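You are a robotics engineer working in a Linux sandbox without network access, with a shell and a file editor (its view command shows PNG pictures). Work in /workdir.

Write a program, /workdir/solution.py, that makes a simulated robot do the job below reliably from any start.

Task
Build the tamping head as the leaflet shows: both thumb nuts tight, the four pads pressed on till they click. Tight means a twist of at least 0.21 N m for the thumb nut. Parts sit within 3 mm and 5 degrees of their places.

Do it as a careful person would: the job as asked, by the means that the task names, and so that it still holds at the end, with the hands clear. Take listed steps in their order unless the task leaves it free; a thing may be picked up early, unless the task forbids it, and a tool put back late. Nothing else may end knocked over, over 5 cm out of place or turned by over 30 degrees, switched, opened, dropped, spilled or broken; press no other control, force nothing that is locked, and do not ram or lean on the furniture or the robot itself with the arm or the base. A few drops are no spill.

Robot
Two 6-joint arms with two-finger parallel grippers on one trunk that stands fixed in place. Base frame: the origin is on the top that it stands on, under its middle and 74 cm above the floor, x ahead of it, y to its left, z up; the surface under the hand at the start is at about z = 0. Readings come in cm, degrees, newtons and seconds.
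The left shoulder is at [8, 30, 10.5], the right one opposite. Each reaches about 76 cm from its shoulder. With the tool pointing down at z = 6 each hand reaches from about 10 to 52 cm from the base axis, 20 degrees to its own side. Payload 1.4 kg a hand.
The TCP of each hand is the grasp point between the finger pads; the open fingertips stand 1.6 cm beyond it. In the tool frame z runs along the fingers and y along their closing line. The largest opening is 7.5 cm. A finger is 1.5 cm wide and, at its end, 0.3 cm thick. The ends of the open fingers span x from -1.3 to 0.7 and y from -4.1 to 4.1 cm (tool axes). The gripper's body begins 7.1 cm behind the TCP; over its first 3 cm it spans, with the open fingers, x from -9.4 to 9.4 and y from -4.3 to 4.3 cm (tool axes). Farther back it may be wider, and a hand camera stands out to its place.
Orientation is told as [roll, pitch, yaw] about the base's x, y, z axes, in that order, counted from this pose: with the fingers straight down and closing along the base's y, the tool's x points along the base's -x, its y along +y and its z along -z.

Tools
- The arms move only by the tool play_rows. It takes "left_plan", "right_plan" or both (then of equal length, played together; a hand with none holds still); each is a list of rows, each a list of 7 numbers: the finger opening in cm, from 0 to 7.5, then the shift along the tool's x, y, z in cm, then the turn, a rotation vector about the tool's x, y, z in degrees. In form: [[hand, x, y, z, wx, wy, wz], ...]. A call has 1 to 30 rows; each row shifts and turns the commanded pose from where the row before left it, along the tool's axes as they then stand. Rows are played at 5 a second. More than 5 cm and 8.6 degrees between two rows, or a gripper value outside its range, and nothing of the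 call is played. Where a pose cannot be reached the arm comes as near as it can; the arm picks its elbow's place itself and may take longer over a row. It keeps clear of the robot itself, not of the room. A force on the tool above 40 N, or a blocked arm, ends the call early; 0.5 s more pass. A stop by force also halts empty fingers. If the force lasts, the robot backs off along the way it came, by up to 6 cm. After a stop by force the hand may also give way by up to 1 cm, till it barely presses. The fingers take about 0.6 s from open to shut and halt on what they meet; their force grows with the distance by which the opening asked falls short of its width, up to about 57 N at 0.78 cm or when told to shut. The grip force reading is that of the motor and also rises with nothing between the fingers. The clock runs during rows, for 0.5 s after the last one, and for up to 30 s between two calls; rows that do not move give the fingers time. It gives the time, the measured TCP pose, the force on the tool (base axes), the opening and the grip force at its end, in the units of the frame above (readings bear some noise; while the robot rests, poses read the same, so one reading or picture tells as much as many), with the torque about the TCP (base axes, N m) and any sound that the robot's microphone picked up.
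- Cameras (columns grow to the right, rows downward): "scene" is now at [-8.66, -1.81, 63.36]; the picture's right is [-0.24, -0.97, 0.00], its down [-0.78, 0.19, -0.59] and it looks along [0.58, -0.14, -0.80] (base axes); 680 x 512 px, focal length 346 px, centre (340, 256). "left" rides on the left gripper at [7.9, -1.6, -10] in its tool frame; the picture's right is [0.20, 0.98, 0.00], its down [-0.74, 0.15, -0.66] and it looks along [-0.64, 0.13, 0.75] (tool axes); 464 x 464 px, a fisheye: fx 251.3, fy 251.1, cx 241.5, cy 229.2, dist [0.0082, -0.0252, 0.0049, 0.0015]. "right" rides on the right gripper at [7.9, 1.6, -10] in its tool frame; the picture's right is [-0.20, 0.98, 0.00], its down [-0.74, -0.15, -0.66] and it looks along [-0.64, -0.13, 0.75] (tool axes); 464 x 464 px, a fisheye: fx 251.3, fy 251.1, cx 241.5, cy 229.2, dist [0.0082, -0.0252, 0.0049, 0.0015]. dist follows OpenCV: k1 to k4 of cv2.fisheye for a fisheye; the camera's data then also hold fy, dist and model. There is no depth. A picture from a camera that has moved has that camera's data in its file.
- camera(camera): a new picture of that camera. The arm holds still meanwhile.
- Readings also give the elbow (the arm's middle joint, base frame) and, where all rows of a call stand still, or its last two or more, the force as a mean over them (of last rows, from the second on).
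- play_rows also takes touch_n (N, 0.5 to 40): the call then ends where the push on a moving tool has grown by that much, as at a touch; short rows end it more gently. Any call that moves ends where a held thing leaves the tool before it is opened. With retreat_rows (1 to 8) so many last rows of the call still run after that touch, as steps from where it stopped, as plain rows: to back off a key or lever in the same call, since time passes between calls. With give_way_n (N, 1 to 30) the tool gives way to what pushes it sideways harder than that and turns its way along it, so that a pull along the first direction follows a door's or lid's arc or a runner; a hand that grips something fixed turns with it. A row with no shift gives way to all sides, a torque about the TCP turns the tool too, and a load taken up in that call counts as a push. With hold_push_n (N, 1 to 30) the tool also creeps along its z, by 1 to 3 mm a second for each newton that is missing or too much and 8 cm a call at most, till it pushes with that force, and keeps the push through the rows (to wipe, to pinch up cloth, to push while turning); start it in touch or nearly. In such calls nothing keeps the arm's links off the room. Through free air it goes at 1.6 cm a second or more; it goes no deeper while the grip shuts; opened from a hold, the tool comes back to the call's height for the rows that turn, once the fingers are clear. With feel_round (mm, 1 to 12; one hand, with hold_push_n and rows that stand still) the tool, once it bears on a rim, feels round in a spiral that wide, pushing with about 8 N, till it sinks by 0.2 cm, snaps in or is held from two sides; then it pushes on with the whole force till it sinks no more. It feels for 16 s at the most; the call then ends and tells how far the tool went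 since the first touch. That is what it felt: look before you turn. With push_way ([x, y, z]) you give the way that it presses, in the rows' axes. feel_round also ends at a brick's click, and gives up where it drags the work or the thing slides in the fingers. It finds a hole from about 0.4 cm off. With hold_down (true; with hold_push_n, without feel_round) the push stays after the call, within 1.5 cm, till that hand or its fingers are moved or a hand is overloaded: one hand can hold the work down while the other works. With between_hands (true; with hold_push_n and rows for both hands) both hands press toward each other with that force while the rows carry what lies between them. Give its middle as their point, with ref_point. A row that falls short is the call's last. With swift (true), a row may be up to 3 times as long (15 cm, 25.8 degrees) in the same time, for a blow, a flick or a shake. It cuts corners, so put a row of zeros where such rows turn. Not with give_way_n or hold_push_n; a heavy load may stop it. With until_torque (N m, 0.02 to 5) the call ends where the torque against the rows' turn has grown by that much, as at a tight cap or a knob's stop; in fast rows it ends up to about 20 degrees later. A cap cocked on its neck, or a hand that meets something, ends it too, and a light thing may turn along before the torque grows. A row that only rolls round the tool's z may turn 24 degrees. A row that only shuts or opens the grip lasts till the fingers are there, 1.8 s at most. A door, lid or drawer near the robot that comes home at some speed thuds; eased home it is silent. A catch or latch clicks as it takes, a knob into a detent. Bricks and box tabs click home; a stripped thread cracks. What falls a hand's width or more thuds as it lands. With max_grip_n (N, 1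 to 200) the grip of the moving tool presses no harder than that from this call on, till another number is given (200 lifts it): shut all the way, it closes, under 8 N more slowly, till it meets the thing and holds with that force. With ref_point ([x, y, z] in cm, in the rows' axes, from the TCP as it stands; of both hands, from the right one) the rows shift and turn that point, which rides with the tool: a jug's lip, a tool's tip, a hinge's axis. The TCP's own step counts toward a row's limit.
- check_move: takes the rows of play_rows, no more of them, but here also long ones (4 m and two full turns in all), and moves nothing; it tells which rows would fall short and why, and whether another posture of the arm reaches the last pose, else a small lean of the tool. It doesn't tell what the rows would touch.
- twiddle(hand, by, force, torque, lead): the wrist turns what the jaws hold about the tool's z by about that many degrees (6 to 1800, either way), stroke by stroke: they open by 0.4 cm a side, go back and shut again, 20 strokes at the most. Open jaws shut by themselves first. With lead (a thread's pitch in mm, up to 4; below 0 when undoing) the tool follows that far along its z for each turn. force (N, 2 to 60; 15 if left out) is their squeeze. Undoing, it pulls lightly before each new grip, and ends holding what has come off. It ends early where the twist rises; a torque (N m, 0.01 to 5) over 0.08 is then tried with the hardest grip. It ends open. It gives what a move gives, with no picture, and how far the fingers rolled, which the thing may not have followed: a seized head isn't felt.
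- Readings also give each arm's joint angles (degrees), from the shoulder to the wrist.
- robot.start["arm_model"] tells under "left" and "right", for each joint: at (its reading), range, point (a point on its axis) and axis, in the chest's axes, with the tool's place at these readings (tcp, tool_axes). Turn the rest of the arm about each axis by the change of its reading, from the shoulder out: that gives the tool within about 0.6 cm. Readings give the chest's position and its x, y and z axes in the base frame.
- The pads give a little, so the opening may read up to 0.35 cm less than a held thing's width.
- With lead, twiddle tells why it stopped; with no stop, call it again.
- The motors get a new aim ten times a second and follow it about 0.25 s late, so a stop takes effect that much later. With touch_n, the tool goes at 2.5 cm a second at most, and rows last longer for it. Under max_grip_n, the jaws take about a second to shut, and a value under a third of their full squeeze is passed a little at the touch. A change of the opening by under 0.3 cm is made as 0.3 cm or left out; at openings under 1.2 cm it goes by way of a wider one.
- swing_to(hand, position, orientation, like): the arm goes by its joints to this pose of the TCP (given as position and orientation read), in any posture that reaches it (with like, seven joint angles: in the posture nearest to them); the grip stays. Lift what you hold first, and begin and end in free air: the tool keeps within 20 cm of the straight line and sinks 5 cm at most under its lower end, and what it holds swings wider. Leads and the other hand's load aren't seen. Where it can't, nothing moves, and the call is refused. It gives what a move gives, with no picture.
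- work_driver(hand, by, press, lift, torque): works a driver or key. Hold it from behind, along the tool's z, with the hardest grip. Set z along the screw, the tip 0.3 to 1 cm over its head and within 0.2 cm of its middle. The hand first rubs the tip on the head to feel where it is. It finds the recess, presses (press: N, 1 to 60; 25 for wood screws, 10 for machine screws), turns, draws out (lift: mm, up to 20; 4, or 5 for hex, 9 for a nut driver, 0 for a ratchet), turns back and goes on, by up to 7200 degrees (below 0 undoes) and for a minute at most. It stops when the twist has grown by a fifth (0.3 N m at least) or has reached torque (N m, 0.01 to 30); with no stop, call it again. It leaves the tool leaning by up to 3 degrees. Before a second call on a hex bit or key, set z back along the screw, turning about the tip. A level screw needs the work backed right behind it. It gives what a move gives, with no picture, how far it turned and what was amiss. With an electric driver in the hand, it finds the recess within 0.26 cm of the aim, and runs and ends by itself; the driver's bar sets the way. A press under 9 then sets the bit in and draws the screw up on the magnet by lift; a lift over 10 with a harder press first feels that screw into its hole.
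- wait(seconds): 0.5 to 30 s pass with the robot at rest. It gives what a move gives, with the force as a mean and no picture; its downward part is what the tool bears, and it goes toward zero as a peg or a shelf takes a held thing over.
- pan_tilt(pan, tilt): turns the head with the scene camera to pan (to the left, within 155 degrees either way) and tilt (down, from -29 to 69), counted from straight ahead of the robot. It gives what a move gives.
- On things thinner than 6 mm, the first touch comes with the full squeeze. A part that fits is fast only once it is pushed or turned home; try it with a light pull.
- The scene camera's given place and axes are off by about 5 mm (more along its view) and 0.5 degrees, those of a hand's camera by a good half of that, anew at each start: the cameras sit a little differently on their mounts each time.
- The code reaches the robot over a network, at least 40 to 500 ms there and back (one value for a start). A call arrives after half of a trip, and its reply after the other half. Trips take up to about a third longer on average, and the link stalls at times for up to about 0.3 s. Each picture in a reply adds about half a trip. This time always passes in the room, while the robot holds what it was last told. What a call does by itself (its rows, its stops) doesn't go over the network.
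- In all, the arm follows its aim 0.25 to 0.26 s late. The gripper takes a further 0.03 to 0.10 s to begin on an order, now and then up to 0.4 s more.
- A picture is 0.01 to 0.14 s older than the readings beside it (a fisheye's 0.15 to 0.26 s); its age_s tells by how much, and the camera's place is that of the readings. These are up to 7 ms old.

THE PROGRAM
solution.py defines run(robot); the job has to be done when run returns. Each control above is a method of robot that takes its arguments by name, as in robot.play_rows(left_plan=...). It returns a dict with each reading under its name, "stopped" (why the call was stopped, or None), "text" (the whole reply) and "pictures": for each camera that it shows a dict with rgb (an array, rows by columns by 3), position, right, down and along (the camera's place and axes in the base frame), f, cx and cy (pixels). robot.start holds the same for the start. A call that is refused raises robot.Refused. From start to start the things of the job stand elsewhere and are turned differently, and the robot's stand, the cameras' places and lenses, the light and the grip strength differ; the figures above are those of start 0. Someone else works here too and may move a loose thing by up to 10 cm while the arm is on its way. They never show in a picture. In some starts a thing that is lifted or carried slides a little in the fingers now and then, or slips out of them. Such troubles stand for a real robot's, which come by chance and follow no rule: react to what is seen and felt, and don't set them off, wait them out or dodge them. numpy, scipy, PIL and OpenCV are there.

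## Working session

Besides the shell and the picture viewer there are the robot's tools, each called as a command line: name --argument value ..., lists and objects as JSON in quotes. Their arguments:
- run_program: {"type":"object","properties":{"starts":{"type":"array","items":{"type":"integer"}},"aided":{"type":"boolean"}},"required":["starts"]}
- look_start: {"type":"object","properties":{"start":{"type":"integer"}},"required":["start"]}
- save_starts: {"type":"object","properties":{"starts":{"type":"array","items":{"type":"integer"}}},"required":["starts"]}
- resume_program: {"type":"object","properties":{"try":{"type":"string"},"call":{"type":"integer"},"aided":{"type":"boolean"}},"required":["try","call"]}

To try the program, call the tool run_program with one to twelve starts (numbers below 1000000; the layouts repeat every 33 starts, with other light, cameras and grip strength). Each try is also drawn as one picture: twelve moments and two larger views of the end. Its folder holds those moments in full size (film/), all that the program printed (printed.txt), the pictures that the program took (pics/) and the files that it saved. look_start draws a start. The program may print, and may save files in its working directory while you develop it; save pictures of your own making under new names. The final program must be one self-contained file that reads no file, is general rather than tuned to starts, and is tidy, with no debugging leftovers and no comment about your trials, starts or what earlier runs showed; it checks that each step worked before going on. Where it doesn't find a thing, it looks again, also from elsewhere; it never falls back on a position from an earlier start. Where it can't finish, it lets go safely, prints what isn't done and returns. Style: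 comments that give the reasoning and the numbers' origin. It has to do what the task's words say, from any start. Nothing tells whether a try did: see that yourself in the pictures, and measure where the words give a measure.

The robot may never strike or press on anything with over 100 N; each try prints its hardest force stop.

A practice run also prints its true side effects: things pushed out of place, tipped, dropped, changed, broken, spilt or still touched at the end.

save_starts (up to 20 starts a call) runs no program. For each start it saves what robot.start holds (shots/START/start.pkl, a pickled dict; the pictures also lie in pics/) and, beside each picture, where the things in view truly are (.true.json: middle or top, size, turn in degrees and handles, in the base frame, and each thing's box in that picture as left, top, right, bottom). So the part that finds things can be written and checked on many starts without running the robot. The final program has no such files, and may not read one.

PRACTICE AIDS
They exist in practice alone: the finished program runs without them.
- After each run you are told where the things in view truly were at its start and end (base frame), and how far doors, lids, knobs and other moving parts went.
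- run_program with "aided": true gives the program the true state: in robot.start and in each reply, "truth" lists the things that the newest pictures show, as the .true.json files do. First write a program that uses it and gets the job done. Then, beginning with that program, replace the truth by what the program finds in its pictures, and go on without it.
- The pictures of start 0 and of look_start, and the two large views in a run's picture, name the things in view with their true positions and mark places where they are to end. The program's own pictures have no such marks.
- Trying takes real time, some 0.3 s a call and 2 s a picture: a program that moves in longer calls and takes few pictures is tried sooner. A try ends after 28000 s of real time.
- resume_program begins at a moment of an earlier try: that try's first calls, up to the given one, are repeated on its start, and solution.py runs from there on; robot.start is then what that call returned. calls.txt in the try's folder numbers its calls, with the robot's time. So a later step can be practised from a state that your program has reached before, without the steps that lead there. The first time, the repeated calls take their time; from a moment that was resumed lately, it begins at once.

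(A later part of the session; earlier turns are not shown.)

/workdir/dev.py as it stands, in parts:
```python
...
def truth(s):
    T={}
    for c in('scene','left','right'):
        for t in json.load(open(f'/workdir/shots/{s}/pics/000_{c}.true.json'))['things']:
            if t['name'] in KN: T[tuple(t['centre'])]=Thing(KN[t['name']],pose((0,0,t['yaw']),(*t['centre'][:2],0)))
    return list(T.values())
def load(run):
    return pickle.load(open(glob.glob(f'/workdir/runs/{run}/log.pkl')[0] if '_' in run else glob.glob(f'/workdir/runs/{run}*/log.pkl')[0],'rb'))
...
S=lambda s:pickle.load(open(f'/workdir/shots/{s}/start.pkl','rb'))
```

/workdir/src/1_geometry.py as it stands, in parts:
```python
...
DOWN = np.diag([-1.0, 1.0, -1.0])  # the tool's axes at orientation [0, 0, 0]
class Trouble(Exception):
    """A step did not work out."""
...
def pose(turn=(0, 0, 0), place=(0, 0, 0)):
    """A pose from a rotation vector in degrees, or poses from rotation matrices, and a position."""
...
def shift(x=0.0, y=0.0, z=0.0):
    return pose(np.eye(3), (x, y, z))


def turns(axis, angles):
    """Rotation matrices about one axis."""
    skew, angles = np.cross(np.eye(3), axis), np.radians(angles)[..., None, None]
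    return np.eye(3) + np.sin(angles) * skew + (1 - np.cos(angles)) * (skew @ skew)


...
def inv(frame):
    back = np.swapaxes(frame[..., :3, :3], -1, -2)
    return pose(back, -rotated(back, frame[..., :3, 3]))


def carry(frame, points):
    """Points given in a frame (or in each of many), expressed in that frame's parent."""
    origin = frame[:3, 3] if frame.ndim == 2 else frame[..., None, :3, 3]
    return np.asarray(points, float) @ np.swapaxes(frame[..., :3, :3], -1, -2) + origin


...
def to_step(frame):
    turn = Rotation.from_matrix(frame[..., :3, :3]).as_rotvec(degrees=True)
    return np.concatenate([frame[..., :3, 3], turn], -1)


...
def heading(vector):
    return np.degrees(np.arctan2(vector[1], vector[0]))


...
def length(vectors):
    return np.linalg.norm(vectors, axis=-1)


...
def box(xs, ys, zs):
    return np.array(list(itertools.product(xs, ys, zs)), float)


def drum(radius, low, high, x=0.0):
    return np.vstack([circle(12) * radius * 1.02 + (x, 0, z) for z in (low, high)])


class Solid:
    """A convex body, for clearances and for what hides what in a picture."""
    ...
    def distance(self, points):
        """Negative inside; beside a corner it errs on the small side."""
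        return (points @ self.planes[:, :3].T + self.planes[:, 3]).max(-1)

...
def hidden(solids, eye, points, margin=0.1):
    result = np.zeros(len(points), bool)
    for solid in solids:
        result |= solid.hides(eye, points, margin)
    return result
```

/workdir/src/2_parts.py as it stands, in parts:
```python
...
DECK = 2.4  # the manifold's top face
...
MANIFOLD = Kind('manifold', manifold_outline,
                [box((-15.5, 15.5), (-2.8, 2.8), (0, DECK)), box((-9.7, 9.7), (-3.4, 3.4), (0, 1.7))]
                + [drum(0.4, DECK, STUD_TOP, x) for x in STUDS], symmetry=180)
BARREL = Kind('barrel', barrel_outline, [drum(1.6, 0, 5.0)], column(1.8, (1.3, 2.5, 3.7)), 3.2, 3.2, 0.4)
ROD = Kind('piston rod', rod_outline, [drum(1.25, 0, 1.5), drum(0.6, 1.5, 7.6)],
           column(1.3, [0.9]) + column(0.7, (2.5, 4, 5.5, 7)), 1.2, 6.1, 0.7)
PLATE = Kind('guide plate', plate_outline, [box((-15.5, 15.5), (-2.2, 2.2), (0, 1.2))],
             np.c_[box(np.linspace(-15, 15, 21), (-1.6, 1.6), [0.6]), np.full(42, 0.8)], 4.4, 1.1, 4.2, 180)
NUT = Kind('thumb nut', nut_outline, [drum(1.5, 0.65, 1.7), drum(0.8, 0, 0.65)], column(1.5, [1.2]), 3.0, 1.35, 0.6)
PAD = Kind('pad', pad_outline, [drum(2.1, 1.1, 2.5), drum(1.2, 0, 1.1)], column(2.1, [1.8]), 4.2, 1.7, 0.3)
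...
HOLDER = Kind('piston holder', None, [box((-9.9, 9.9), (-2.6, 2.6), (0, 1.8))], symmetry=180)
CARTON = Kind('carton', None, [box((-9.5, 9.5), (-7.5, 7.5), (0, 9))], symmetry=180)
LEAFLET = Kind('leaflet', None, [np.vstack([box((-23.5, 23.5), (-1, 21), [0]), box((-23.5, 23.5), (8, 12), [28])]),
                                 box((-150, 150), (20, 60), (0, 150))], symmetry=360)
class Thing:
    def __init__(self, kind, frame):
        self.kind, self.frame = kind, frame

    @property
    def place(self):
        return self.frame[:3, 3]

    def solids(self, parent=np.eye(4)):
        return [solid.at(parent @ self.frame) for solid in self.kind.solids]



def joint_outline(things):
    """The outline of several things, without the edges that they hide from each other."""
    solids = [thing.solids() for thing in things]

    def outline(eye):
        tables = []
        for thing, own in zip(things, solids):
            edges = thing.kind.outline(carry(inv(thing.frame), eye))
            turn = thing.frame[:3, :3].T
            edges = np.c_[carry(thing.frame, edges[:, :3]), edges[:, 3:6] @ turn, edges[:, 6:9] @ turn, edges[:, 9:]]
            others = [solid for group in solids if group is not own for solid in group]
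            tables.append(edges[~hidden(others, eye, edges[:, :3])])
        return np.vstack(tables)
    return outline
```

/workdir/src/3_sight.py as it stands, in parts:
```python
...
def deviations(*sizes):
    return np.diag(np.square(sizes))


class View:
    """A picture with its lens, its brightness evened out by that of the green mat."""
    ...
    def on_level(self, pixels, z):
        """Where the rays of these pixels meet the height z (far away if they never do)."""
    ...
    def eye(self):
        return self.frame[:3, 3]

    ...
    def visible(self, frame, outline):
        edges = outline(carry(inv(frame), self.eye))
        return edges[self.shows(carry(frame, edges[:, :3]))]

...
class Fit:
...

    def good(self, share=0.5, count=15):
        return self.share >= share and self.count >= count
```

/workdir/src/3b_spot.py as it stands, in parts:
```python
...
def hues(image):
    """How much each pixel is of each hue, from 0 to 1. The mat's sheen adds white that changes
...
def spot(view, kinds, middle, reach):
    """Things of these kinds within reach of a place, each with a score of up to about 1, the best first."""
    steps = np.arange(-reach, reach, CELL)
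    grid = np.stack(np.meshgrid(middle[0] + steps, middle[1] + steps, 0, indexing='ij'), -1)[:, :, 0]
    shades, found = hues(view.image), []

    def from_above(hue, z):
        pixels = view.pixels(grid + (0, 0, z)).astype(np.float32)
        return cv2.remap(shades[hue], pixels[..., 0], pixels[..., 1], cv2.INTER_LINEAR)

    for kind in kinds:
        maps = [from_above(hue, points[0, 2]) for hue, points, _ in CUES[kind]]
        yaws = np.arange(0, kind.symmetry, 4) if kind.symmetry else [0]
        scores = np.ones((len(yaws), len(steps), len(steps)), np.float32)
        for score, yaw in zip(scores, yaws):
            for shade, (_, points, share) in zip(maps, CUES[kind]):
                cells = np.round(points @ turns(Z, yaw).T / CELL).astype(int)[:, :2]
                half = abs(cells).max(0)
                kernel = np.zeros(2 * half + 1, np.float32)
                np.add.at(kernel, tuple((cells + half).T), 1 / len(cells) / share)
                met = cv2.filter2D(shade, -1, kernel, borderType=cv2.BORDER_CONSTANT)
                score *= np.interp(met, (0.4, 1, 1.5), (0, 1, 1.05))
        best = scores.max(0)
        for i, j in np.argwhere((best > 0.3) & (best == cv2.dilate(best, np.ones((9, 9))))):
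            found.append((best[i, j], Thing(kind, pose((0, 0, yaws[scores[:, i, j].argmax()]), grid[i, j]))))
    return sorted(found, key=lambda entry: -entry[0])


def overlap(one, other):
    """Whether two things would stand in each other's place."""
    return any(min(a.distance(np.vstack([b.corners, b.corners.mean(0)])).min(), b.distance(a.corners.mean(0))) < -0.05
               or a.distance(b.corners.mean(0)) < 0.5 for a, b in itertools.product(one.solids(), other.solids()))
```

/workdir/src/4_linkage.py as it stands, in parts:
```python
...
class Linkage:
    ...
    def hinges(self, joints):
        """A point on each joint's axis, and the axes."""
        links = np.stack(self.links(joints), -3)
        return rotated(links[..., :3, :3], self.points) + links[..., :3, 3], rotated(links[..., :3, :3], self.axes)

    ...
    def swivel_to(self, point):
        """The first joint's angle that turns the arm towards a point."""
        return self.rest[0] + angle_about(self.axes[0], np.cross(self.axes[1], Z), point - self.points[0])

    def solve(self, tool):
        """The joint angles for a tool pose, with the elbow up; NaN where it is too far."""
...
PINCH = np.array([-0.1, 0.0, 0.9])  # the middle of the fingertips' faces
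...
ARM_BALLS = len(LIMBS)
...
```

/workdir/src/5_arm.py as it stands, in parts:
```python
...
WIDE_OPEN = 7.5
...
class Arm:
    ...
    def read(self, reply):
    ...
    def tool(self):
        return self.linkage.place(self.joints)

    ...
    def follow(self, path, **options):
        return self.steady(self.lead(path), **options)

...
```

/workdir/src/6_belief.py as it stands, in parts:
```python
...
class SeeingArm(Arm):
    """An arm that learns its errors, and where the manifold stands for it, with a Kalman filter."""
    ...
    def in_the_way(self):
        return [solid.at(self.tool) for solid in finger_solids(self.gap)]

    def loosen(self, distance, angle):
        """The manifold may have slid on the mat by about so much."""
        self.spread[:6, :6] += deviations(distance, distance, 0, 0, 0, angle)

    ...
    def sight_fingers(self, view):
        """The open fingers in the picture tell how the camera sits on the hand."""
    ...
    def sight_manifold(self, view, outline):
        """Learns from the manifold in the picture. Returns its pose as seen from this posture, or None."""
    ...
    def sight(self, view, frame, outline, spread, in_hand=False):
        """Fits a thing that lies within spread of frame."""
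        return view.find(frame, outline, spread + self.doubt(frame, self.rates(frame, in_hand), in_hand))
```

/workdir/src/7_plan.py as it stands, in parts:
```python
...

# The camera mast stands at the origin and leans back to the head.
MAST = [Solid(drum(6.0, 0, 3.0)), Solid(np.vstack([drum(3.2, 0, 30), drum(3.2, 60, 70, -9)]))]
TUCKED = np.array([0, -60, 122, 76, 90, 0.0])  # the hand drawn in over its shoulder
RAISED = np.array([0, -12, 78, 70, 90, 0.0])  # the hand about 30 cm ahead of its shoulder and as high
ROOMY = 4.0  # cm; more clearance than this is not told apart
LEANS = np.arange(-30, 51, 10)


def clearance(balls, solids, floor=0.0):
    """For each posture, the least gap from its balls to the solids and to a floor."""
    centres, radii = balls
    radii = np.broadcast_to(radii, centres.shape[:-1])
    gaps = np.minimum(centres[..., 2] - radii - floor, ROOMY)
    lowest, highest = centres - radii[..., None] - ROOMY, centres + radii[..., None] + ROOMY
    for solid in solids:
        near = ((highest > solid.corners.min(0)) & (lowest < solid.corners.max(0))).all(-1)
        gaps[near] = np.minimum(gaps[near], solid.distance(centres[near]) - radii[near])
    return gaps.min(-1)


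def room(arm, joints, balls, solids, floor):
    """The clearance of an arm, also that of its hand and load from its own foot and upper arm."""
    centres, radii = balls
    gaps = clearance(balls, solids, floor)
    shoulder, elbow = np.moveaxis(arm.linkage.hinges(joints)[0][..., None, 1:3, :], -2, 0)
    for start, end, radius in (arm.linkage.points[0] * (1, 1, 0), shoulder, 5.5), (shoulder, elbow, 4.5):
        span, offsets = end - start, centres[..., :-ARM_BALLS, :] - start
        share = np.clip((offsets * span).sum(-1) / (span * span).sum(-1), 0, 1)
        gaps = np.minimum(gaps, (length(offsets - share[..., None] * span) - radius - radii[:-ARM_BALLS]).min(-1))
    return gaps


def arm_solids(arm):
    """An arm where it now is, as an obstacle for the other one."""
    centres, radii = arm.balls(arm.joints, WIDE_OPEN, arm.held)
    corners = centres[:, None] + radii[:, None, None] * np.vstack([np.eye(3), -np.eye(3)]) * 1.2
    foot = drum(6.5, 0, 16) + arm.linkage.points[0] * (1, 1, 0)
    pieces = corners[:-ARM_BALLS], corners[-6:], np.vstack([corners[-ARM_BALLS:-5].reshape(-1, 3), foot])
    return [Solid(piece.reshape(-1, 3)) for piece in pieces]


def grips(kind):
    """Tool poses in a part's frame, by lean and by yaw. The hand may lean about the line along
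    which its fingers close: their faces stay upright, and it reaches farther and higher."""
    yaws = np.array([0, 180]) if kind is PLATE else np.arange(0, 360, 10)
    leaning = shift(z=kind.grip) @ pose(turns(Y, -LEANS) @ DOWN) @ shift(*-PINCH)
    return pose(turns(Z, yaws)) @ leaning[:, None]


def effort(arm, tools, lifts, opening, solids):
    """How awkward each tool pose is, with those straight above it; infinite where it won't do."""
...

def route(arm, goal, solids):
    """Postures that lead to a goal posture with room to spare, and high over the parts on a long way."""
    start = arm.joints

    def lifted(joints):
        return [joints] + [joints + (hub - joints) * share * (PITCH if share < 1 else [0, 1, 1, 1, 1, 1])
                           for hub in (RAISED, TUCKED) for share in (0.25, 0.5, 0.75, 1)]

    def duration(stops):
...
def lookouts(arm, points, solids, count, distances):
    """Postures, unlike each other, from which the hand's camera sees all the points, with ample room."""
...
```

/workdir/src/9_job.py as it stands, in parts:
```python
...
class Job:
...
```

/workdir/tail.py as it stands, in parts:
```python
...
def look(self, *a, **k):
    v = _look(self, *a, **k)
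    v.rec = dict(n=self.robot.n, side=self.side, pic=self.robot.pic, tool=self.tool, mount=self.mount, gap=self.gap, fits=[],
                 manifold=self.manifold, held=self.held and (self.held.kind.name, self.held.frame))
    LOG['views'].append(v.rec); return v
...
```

View /workdir/v/a.png

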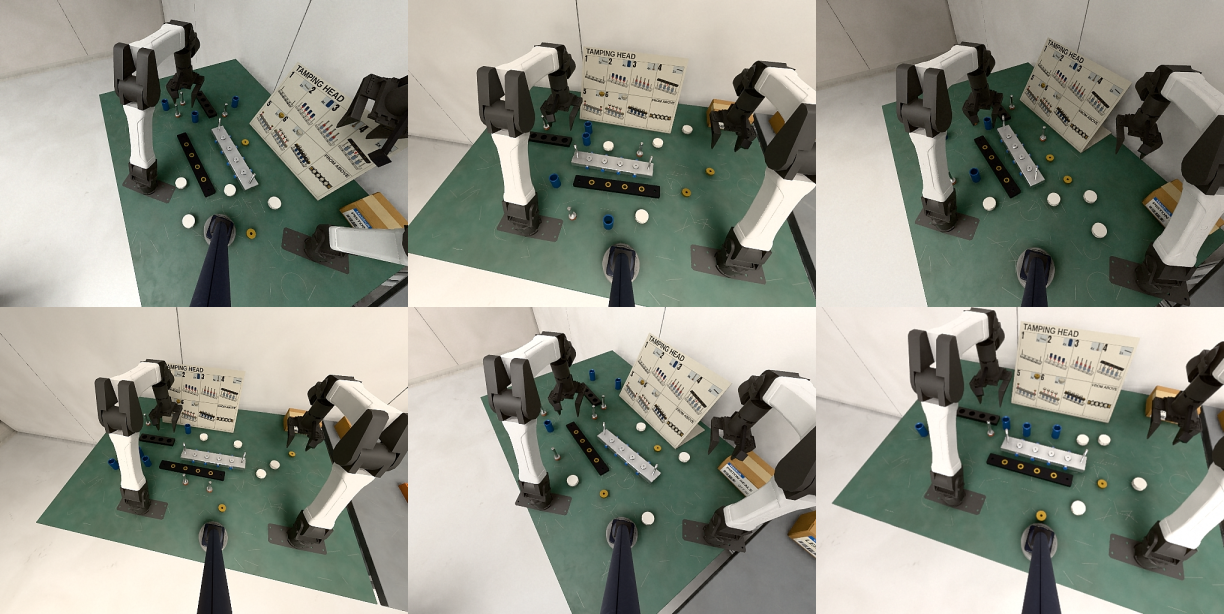

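```bash
cd /workdir && python - <<'E'
s=open('src/7_plan.py').read()
s=s.replace("""# The camera mast stands at the origin and leans back to the head.
MAST = [Solid(drum(6.0, 0, 3.0)), Solid(np.vstack([drum(3.2, 0, 30), drum(3.2, 60, 70, -9)]))]
""","""# The camera mast stands on a foot at the origin and leans back to the head; each arm has a base plate.
MAST = [Solid(drum(5.5, 0, 1.5, 0.6)), Solid(drum(4.3, 0, 8, 0.8)),
        Solid(np.vstack([drum(2.8, 3, 4, 1.5), drum(2.8, 44, 45, -12.4)]))]
ROBOT = MAST + [Solid(drum(9, 50, 72, -15))] + [Solid(box((3, 11), (19 * s, 41 * s), (0, 1))) for s in (1, -1)]
""")
s=s.replace("LEANS = np.arange(-30, 51, 10)","LEANS = np.arange(-40, 71, 10)")
open('src/7_plan.py','w').write(s)
E
cat > t.py <<'E'
from dev import *
from multiprocessing import Pool
FU=pickle.load(open('furn.pkl','rb'))
class R: pass
def setup(s):
    r=R();r.start=S(s);job=Job(r);job.furniture=list(ROBOT)
    for k in (LEAFLET,CARTON,HOLDER):
        e=FU[s][k.name]
        if e and e[0][0]>(.65 if k is not HOLDER else .78): job.furniture+=Thing(k,e[0][1]).solids()
    for t in truth(s):
        if t.kind is MANIFOLD:
            for a in job.arms: a.manifold=t.frame;a.calibrated=True
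        else: job.loose.append(t)
    return job
def one(s):
    job=setup(s);out=[]
    P=[t for t in job.loose if t.kind is not PLATE];d=min(length(a.place-b.place) for a in P for b in P if a is not b)
    for t in job.loose:
        G=grips(t.kind);c=np.array([effort(a,t.frame@G,(0,3),min(7.5,t.kind.width+2),job.solids(a,t)+job.furniture).min(1) for a in job.arms])
        if c.min()>1.5: out.append((t.kind.name[-5:],*t.place[:2].round().astype(int).tolist(),round(float(c.min()),1),[[int(l) for l in LEANS[np.isfinite(r)]] for r in c]))
    return s,round(d,1),out
if __name__=='__main__':
    for r in Pool(2).map(one,range(33)):
        if r[2] or r[1]<6: print(*r)
E
time python t.py
```

```text
0 5.3 [('n rod', 60, 11, 1.8, [[50, 60, 70], []])]
1 6.9 [('arrel', 60, 3, inf, [[], []]), ('pad', 46, -49, 2.1, [[], [-30, 50]]), ('b nut', 39, -43, 2.1, [[], [40, 50]])]
2 6.4 [('n rod', 58, 3, 3.3, [[-40, 50, 60, 70], []])]
3 6.4 [('pad', 13, -22, 2.4, [[-30, -20, -10, 50], [-30, -20]])]
5 6.3 [('plate', 11, 2, 3.9, [[40, 50], [50]])]
7 5.5 []
8 5.9 []
9 8.6 [('plate', 34, 23, 1.6, [[-30, -20, -10, 0, 10, 20, 30, 40, 50], [40, 50]])]
10 6.0 [('plate', 23, -2, 3.3, [[-10, 40], [10, 20, 30, 40, 50]])]
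13 7.1 [('n rod', 79, 26, inf, [[], []])]
14 6.5 [('n rod', 77, 28, 2.1, [[60, 70], []])]
15 8.0 [('arrel', 75, 15, 3.3, [[60], []]), ('arrel', 80, 30, inf, [[], []])]
21 6.7 [('plate', 24, 5, inf, [[], []])]
22 6.6 [('pad', 75, -38, inf, [[], []])]
23 5.6 []
24 6.9 [('arrel', 75, 17, 3.7, [[60], []])]
28 7.1 [('pad', 14, -26, 1.6, [[-30, -20, 30, 40, 50], [-30]])]
29 5.4 [('plate', 23, 9, 4.1, [[-10, 0, 10, 20, 30], [0, 10, 20, 30]])]
30 5.3 []
31 7.6 [('plate', 26, 14, 4.2, [[0], [30, 40]])]
32 6.0 [('pad', 46, -21, inf, [[], []]), ('pad', 36, -25, 3.0, [[], [50]]), ('b nut', 45, -32, inf, [[], []])]
real	0m21.558s
user	0m40.952s
sys	0m0.579s
```

```bash
cd /workdir
python - <<'E'
import pickle,glob
for run in ('025_start0','026_start0'):
    print(open(f'/workdir/runs/{run}/printed.txt').read()[-2600:])
L=pickle.load(open('/workdir/runs/026_start0/log.pkl','rb'));print(L['calls'][-2][3]['text']);print(L['calls'][-2][3].keys())
st=pickle.load(open('/workdir/shots/0/start.pkl','rb'));print(st['arm_model']['left']['range'])
E
```

```text
stroke 0 216
from 14 28
0 z 0.69 0 0 end 22 [ 0.2   0.05 -0.41] [-0.2, 0.33, -0.04] [-2.1, 1.1, -1.5] 0.0
   nut z [-0.14 -0.05  0.74] 0.5555555555555556
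MARK nutdown call 443
calls 443 real 20

stroke 0 216
from 14 28
0 z 0.68 0 0 end 27 [ 0.18  0.01 -0.39] [-0.04, -0.07, 0.03] [4.5, -0.9, 1.6] 3.05
   nut z [-0.08 -0.04  0.58] 1.0
1 z 0.60 [ 0.02 -0.11 -0.07] 2.85 end 27 [ 0.29 -0.01 -0.06] [-0.11, -0.05, 0.05] [4.2, 0.5, 0.5] 2.84
2 z 0.53 [-0.01 -0.12 -0.17] 2.89 end 27 [ 0.13  0.02 -0.17] [-0.04, -0.04, 0.02] [4.3, -0.9, 2.2] 3.01
   nut z [-0.13 -0.02  0.47] 0.9487179487179487
3 z 0.45 [-0.11 -0.16 -0.08] 2.89 end 27 [ 0.09  0.01 -0.07] [0.02, -0.06, 0.06] [3.4, -0.6, 1.8] 3.02
4 z 0.38 [ 0.   -0.25 -0.09] 2.89 end 27 [ 0.05  0.06 -0.07] [-0.05, -0.06, 0.05] [5.2, -0.3, 2.0] 3.36
   nut z [-0.04 -0.    0.33] 0.8717948717948718
5 z 0.30 [-0.23 -0.14 -0.04] 2.89 end 27 [ 0.06  0.05 -0.05] [-0.03, -0.1, 0.05] [3.8, -0.3, 1.6] 3.23
6 z 0.23 [-0.29 -0.12  0.06] 2.89 end 27 [0.03 0.05 0.03] [-0.05, -0.04, 0.08] [3.5, -0.5, 1.2] 1.43
   nut z [-0.12  0.02  0.17] 0.7948717948717948
7 z 0.15 [-0.2  -0.31 -0.04] 2.89 end 27 [ 0.08  0.05 -0.04] [-0.03, -0.03, 0.04] [3.9, -0.4, 2.1] 2.97
8 z 0.08 [-0.12 -0.17 -0.04] 2.89 end 27 [ 0.1   0.04 -0.01] [-0.04, -0.08, 0.07] [2.8, -0.5, 2.3] 3.18
   nut z [-0.1  -0.02 -0.01] 0.7692307692307693
9 z 0.00 [-0.12 -0.28  0.04] 2.89 end 27 [ 0.27 -0.01  0.04] [-0.03, -0.12, 0.08] [2.9, -0.2, 1.6] 2.58
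10 z 0.00 [-0.11 -0.43 -0.03] 2.92 end 27 [0.03 0.06 0.08] [-0.11, -0.03, 0.14] [3.8, -0.5, 2.1] 3.32
   nut z [-0.11  0.02 -0.11] 0.9024390243902439
11 z 0.00 [-0.09 -0.16  0.13] 2.92 end 27 [0.16 0.02 0.21] [-0.06, 0.04, 0.11] [2.5, -0.2, 1.1] 3.0
12 z 0.00 [-0.34 -0.29  0.  ] 2.92 end 27 [ 0.31 -0.03  0.16] [0.02, 0.03, 0.17] [3.6, -1.5, 2.0] 0.59
   nut z [-0.27 -0.03 -0.25] 0.9210526315789473
13 z 0.00 [-0.28 -0.15  0.13] 2.85 end 27 [0.14 0.01 0.1 ] [0.03, 0.02, 0.13] [3.6, -1.5, 0.7] 3.07
14 z 0.00 [-0.04 -0.25  0.1 ] 2.92 end 27 [0.11 0.04 0.16] [0.03, 0.09, 0.1] [3.1, -1.5, 1.3] 2.8
   nut z [-0.19  0.02 -0.3 ] 0.8974358974358975
MARK nutdown call 507
calls 507 real 514

time: 1208.0
left_position: [15.91, 34.64, 19.48]
left_orientation: [-1.7, -42.2, 28.4]
left_contact_force: [0.3, 0.3, 0.4]
left_wrist_torque: [0.01, -0.01, -0.02]
left_finger_gap: 5.58
left_gripper_force: 0.1
left_joint angles: [-26.0, -60.2, 0.0, 122.8, 75.3, 89.9, 1.8]
left_elbow: [-12.8, 20.82, 23.6]
right_position: [32.95, -26.31, 10.66]
right_orientation: [2.2, -0.9, -96.0]
right_contact_force: [3.1, -1.5, 1.3]
right_wrist_torque: [0.03, 0.09, 0.1]
right_finger_gap: 2.89
right_gripper_force: 10.0
right_joint angles: [-0.8, -3.3, 0.0, 111.9, 69.3, 91.1, 95.2]
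right_elbow: [6.5, -30.0, 36.91]
right joints allow a turn about the tool's z of: [10.0, -230.0]
chest position: [0.01, -0.01, 10.5]
chest axes: [[1.0, 0.0, 0.0], [0.0, 1.0, 0.0], [0.0, 0.0, 1.0]]
head pan, tilt: [-13.8, 53.6]
dict_keys(['stopped', 'text', 'time', 'left_position', 'left_orientation', 'left_contact_force', 'left_wrist_torque', 'left_finger_gap', 'left_gripper_force', 'left_joint angles', 'left_elbow', 'right_position', 'right_orientation', 'right_contact_force', 'right_wrist_torque', 'right_finger_gap', 'right_gripper_force', 'right_joint angles', 'right_elbow', "right joints allow a turn about the tool's z of", 'chest position', 'chest axes', 'head pan, tilt'])
[[-148.0, 173.0], [-88.0, 118.0], [0.0, 0.0], [2.0, 175.0], [-88.0, 88.0], [2.0, 178.0], [-118.0, 118.0]]
```

```bash
cd /workdir && mv src/9_job.py old/9_job_draft.py && python - <<'E'
s=open('src/3b_spot.py').read()
s=s[:s.index('\n\ndef overlap')]
s=s.replace("""    shades, found = hues(view.image), []
""","""    shades, found = hues(view.image), []
    rows, columns = view.image.shape[:2]
    coarse = np.stack(np.meshgrid(np.arange(1.5, columns, 4), np.arange(1.5, rows, 4)), -1)
    covered = hidden(view.blockers, view.eye, view.on_level(coarse.reshape(-1, 2), 0)).reshape(coarse.shape[:2])
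    covered = cv2.resize(covered.astype(np.uint8), (columns, rows), interpolation=cv2.INTER_NEAREST) > 0
    for hue, shade in shades.items():  # what is hidden may well be mat, and counts half for the rest
        shade[covered] = 1 if hue == 'mat' else shade[covered] / 2
""")
s+='''

def clash(one, other):
    """Whether two things stand in each other's place."""
    if one.kind is other.kind and length(one.place - other.place) < 3.5:  # parts stand 5 cm apart or more
        return True
    return any(solid.distance(b.place + Z / 2) < 1 for a, b in ((one, other), (other, one)) for solid in a.solids())
'''
open('src/3b_spot.py','w').write(s)

s=open('src/2_parts.py').read()
s=s.replace('''    def __init__(self, kind, frame):
        self.kind, self.frame = kind, frame
''','''    def __init__(self, kind, frame, doubt=1.0):
        self.kind, self.frame, self.doubt = kind, frame, doubt  # doubt: how far off it may stand, one deviation
''').replace('\n\n\n\ndef joint_outline','\n\n\ndef joint_outline')
open('src/2_parts.py','w').write(s+'\n')

s=open('src/7_plan.py').read()
old=s[s.index('def clearance'):s.index('def route')]
new='''def clearance(balls, solids, floor=0.0):
    """For each posture, the least gap from its balls to the solids and to a floor."""
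    centres, radii = balls
    gaps = np.minimum(centres[..., 2] - radii - floor, ROOMY)
    radii = np.broadcast_to(radii, centres.shape[:-1])
    lowest, highest = centres - radii[..., None] - ROOMY, centres + radii[..., None] + ROOMY
    least, most = lowest.reshape(-1, 3).min(0), highest.reshape(-1, 3).max(0)
    for solid in solids:
        low, high = solid.corners.min(0), solid.corners.max(0)
        if (most > low).all() and (least < high).all():
            near = ((highest > low) & (lowest < high)).all(-1)
            gaps[near] = np.minimum(gaps[near], solid.distance(centres[near]) - radii[near])
    return gaps.min(-1)


def room(arm, joints, balls, solids, floor):
    """The clearance of an arm, also that of its hand and load from its own foot and upper arm."""
    centres, radii = balls
    gaps = clearance(balls, solids, floor)
    shoulder, elbow = np.moveaxis(arm.linkage.hinges(joints)[0][..., None, 1:3, :], -2, 0)
    for start, end, radius in (arm.linkage.points[0] * (1, 1, 0), shoulder, 5.5), (shoulder, elbow, 4.5):
        span, offsets = end - start, centres[..., :-ARM_BALLS, :] - start
        share = np.clip((offsets * span).sum(-1) / (span * span).sum(-1), 0, 1)
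        gaps = np.minimum(gaps, (length(offsets - share[..., None] * span) - radius - radii[:-ARM_BALLS]).min(-1))
    return gaps


def foot(arm):
    return Solid(drum(6.0, 0, 16) + arm.linkage.points[0] * (1, 1, 0))


def arm_solids(arm, joints):
    """An arm in a posture, as an obstacle for the other one."""
    centres, radii = arm.balls(joints, WIDE_OPEN, arm.held)
    corners = centres[:, None] + radii[:, None, None] * np.vstack([np.eye(3), -np.eye(3)]) * 1.2
    upper = np.vstack([corners[-ARM_BALLS:-5].reshape(-1, 3), foot(arm).corners[12:]])
    return [Solid(piece.reshape(-1, 3)) for piece in (corners[:-ARM_BALLS], corners[-6:], upper)] + [foot(arm)]


def spins(kind):
    """The turns about the upright that leave a part as it is."""
    return pose(turns(Z, np.arange(0, 360, kind.symmetry or 10)))


def grips(kind, leans=LEANS):
    """Tool poses in a part's frame, by lean and by yaw. The hand may lean about the line along
    which its fingers close: their faces stay upright, and it reaches farther and higher."""
    return spins(kind) @ (shift(z=kind.grip) @ pose(turns(Y, -leans) @ DOWN) @ shift(*-PINCH))[:, None]


def effort(arm, tools, lifts, opening, solids, spare=2.5):
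    """How awkward each tool pose is, with those straight above it; infinite where it won't do.
    spare is the least leeway of the joints."""
    joints = arm.linkage.solve(np.stack([shift(z=lift) @ tools for lift in lifts]))
    leeway = arm.linkage.leeway(joints - arm.errors[:6]).min(0)
    gaps = np.zeros(leeway.shape)
    reached = leeway > spare
    if reached.any():
        balls = arm.balls(joints[:, reached], opening)
        floor = np.where(balls[1] < 1.5, -1.2, -0.3)  # the fingertips may come down to the mat
        gaps[reached] = room(arm, joints[:, reached], balls, solids, floor).min(0)
    cost = (np.maximum(16 - leeway, 0) / 8) ** 2 + (np.maximum(1.3 - gaps, 0) / 0.5) ** 2
    cost += np.nan_to_num((joints[0, ..., 5] / 150) ** 2 + ((joints[0, ..., 4] - 90) / 60) ** 2)
    return np.where(gaps > 0.15, cost, np.inf)


def overlook(arm, tool, solids):
    """A posture about straight above a tool pose, with the hand and its load over all loose parts."""
    joints = arm.linkage.solve(tool) + np.insert(box(range(-44, 1, 2), range(-15, 31, 5), range(-25, 26, 5)), [0, 3, 3], 0, 1)
    balls, tools = arm.balls(joints, WIDE_OPEN, arm.held), arm.linkage.place(joints)
    cost = length(tools[:, :3, 3] - tool[:3, 3] - 8 * Z) + length(to_step(inv(tool) @ tools)[:, 3:]) / 8
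    cost += 4 * np.maximum(2.5 - room(arm, joints, balls, solids, 7.5), 0) + 9 * np.maximum(4 - arm.linkage.leeway(joints), 0)
    return joints[np.argmin(cost)]


'''
s=s.replace(old,new)
open('src/7_plan.py','w').write(s)
E
cat > src/8_bench.py <<'E'


# ---------------------------------------------------------------------------- the bench

PARTS = {BARREL: 4, ROD: 4, PLATE: 1, NUT: 2, PAD: 4}
FURNITURE = {LEAFLET: 1, CARTON: 3, HOLDER: 1}
# How far the arms are swung outward (at first they are only drawn in), and the head's pans and tilts.
SURVEY = [(None, [(0, 50)]), (-25, [(-50, 62), (50, 62)]), (20, [(0, 50), (-75, 55), (75, 55)])]
SURE = 0.8  # a thing in plain sight scores about 1, and look-alikes stay under this


def standing(thing, doubt):
    """The covariance of a thing that stands flat on the mat."""
    return deviations(doubt, doubt, 0.02, 0.1, 0.1, 2.5 * doubt if thing.kind.symmetry else 0.01)


def upright(frame):
    return pose((0, 0, heading(frame[:3, 0])), frame[:3, 3])


def stock(sightings, wanted, least, known):
    """The likeliest things among sightings from several views, each at the mean of its places."""
    things = []
    for score, thing in sorted(sightings, key=lambda sighting: -sighting[0]):
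        if score < least or sum(other.kind is thing.kind for other in things) >= wanted.get(thing.kind, 0):
            continue
        twins = [other.place for other_score, other in sightings
                 if other.kind is thing.kind and other_score > 0.9 * score and length(other.place - thing.place) < 3]
        thing = Thing(thing.kind, pose(thing.frame[:3, :3], np.mean(twins, 0)))
        if not any(clash(thing, other) for other in things + known):
            things.append(thing)
    return things


class Bench:
    """What stands where, and how the arms get about between it."""

    def __init__(self, robot):
        self.robot = robot
        self.arms = [SeeingArm(robot, side) for side in ('left', 'right')]
        self.furniture = []
        self.loose = []  # parts on the mat
        self.fitted = []  # parts on the manifold, in its frame

    def other(self, arm):
        return self.arms[arm is self.arms[0]]

    def work(self):
        return [Thing(MANIFOLD, np.eye(4))] + self.fitted

    def work_solids(self, arm, without=None):
        work = [] if arm.manifold is None else self.work()
        return [solid for thing in work if thing is not without for solid in thing.solids(arm.manifold)]

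    def loose_solids(self, without=None):
        return [solid for thing in self.loose if thing is not without for solid in thing.solids()]

    def fixtures(self, arm, without=None):
        """All that is in an arm's way, but for the moving links of the other one."""
        return (self.loose_solids(without) + self.work_solids(arm, without) + ROBOT + [foot(self.other(arm))]
                + [solid for thing in self.furniture for solid in thing.solids()])

    def obstacles(self, arm, without=None):
        other = self.other(arm)
        return self.fixtures(arm, without) + arm_solids(other, other.joints)

    # ---- getting about

    def travel(self, arm, goal):
        if not arm.follow(route(arm, goal, self.obstacles(arm))):
            raise Trouble(f'the {arm.side} arm was stopped on its way')

    def park(self, arm, outward=25, solids=()):
        """Tucks an arm in, swung about so far outward as the room allows."""
        shoulder = arm.linkage.points[0]
        postures = np.tile(TUCKED, (25, 1))
        postures[:, 0] = arm.joints[0]
        if outward is not None:
            postures[:, 0] = arm.linkage.swivel_to(shoulder + turns(Z, np.sign(shoulder[1]) * outward) @ X)
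        aside = np.arange(-12, 13) * 7.5
        postures[:, 0] += aside
        gaps = clearance(arm.balls(postures, WIDE_OPEN, arm.held), self.obstacles(arm) + list(solids))
        goal = postures[np.argmax(gaps - abs(aside) / 100)]
        if abs(goal - arm.joints).max() > 6:
            self.travel(arm, goal)

    def make_room(self, arm, joints):
        """Parks the other arm where it leaves room for a posture of this one."""
        self.park(self.other(arm), solids=arm_solids(arm, joints))

    # ---- looking from the head

    def lacking(self):
        """How many parts of each kind are neither fitted nor in a hand."""
        placed = self.fitted + [arm.held for arm in self.arms if arm.held]
        return {kind: count - sum(thing.kind is kind for thing in placed) for kind, count in PARTS.items()}

    def unfound(self):
        return [kind for kind, count in self.lacking().items() if count > sum(thing.kind is kind for thing in self.loose)]

    def survey(self):
        """Finds the loose parts, and the first time all else, with the arms out of the way in turn."""
        first = self.arms[0].manifold is None
        kinds = [kind for kind, count in self.lacking().items() if count] + ([MANIFOLD, *FURNITURE] if first else [])
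        sightings = []
        for outward, looks in SURVEY:
            for arm in self.arms:
                self.park(arm, outward)
            for pan, tilt in looks:
                self.robot.pan_tilt(pan=pan, tilt=tilt)
                view = View(self.robot.camera(camera='scene')['pictures']['scene'])
                view.blockers = MAST + ([] if first else self.work_solids(self.arms[0]))
                sightings += spot(view, kinds, (35, 0), 65)
            if first:
                self.furniture = stock(sightings, FURNITURE, 0.6, [])
                for manifold in stock(sightings, {MANIFOLD: 1}, SURE, []):
                    for arm in self.arms:
                        arm.manifold = manifold.frame
            if self.arms[0].manifold is not None:
                known = self.furniture + [Thing(MANIFOLD, self.arms[0].manifold)]
                self.loose = stock(sightings, self.lacking(), SURE if looks is not SURVEY[-1][1] else 0.4, known)
            print('survey', outward, [k.name for k in self.unfound()], [(t.kind.name, *t.place[:2].round().tolist()) for t in self.furniture])  #DBG
            if not first and not self.unfound():
                return
        if self.arms[0].manifold is None:
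            raise Trouble('the manifold is nowhere to be seen')

    # ---- looking from a hand

    def calibrate(self, arm):
        """Shows the manifold to the hand's camera from unlike postures, to learn the arm's errors."""
        arm.loosen(1.0, 1.8)
        arm.opening = WIDE_OPEN
        ends = carry(arm.manifold, box((-15.5, 15.5), [0], [DECK]))
        self.park(self.other(arm))
        fingers, seen = False, 0
        for joints in lookouts(arm, ends, self.obstacles(arm), 7, (15, 28)):
            self.travel(arm, joints)
            view = arm.look()
            fingers = fingers or arm.sight_fingers(view)
            seen += self.sight_work(arm, view) is not None
        arm.calibrated = fingers and seen >= 4
        print('calibrated', arm.side, fingers, seen, arm.errors[:6], to_step(arm.manifold))  #DBG

    def sight_work(self, arm, view):
        view.blockers = arm.in_the_way() + self.loose_solids() + (arm.held.solids(arm.tool) if arm.held else [])
        return arm.sight_manifold(view, joint_outline(self.work()))

    def refine(self, arm, view, thing, doubt):
        """Finds just where a part stands on the mat. Tells whether it is there, or None if out of sight."""
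        view.blockers = (arm.in_the_way() + self.loose_solids(thing) + self.work_solids(arm) + MAST
                         + (arm.held.solids(arm.tool) if arm.held else []))
        if len(view.visible(thing.frame, thing.kind.outline)) < 22:
            return None
        fit = arm.sight(view, thing.frame, thing.kind.outline, standing(thing, doubt))
        if fit.good():
            thing.frame, thing.doubt = upright(fit.frame), 0.4
        return fit.good()

    def look_around(self, arm, place):
        """Brings the parts around a place up to date, as someone may have moved one. Returns those
        that should be in sight and are not."""
        view = arm.look()
        around = sorted((thing for thing in self.loose if length((thing.place - place)[:2]) < 15),
                        key=lambda thing: length(thing.place - place))
        gone = [thing for thing in around if self.refine(arm, view, thing, thing.doubt) is False]
        kinds = {thing.kind for thing in gone} | set(self.unfound())
        view.blockers = arm.in_the_way() + self.work_solids(arm) + MAST
        for score, seen in spot(view, kinds, place, 32) if kinds else []:
            known = [thing for thing in self.loose if thing not in gone] + self.furniture + [Thing(MANIFOLD, arm.manifold)]
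            if score < 0.5 or any(clash(seen, thing) for thing in known) or not self.refine(arm, view, seen, 0.5):
                continue
            was = [thing for thing in gone if thing.kind is seen.kind]
            if was:
                thing = min(was, key=lambda thing: length(thing.place - seen.place))
                print('moved', thing.kind.name, thing.place, seen.place)  #DBG
                thing.frame = seen.frame
                gone.remove(thing)
            elif seen.kind in self.unfound():
                self.loose.append(seen)
        return gone
E
sed -i 's/^    def good(self, share=0.5, count=15):/    def good(self, share=0.5, count=15):/; s/        return self.share >= share and self.count >= count/        return bool(self.share >= share and self.count >= count)/' src/3_sight.py
```

```text
(no output)
```

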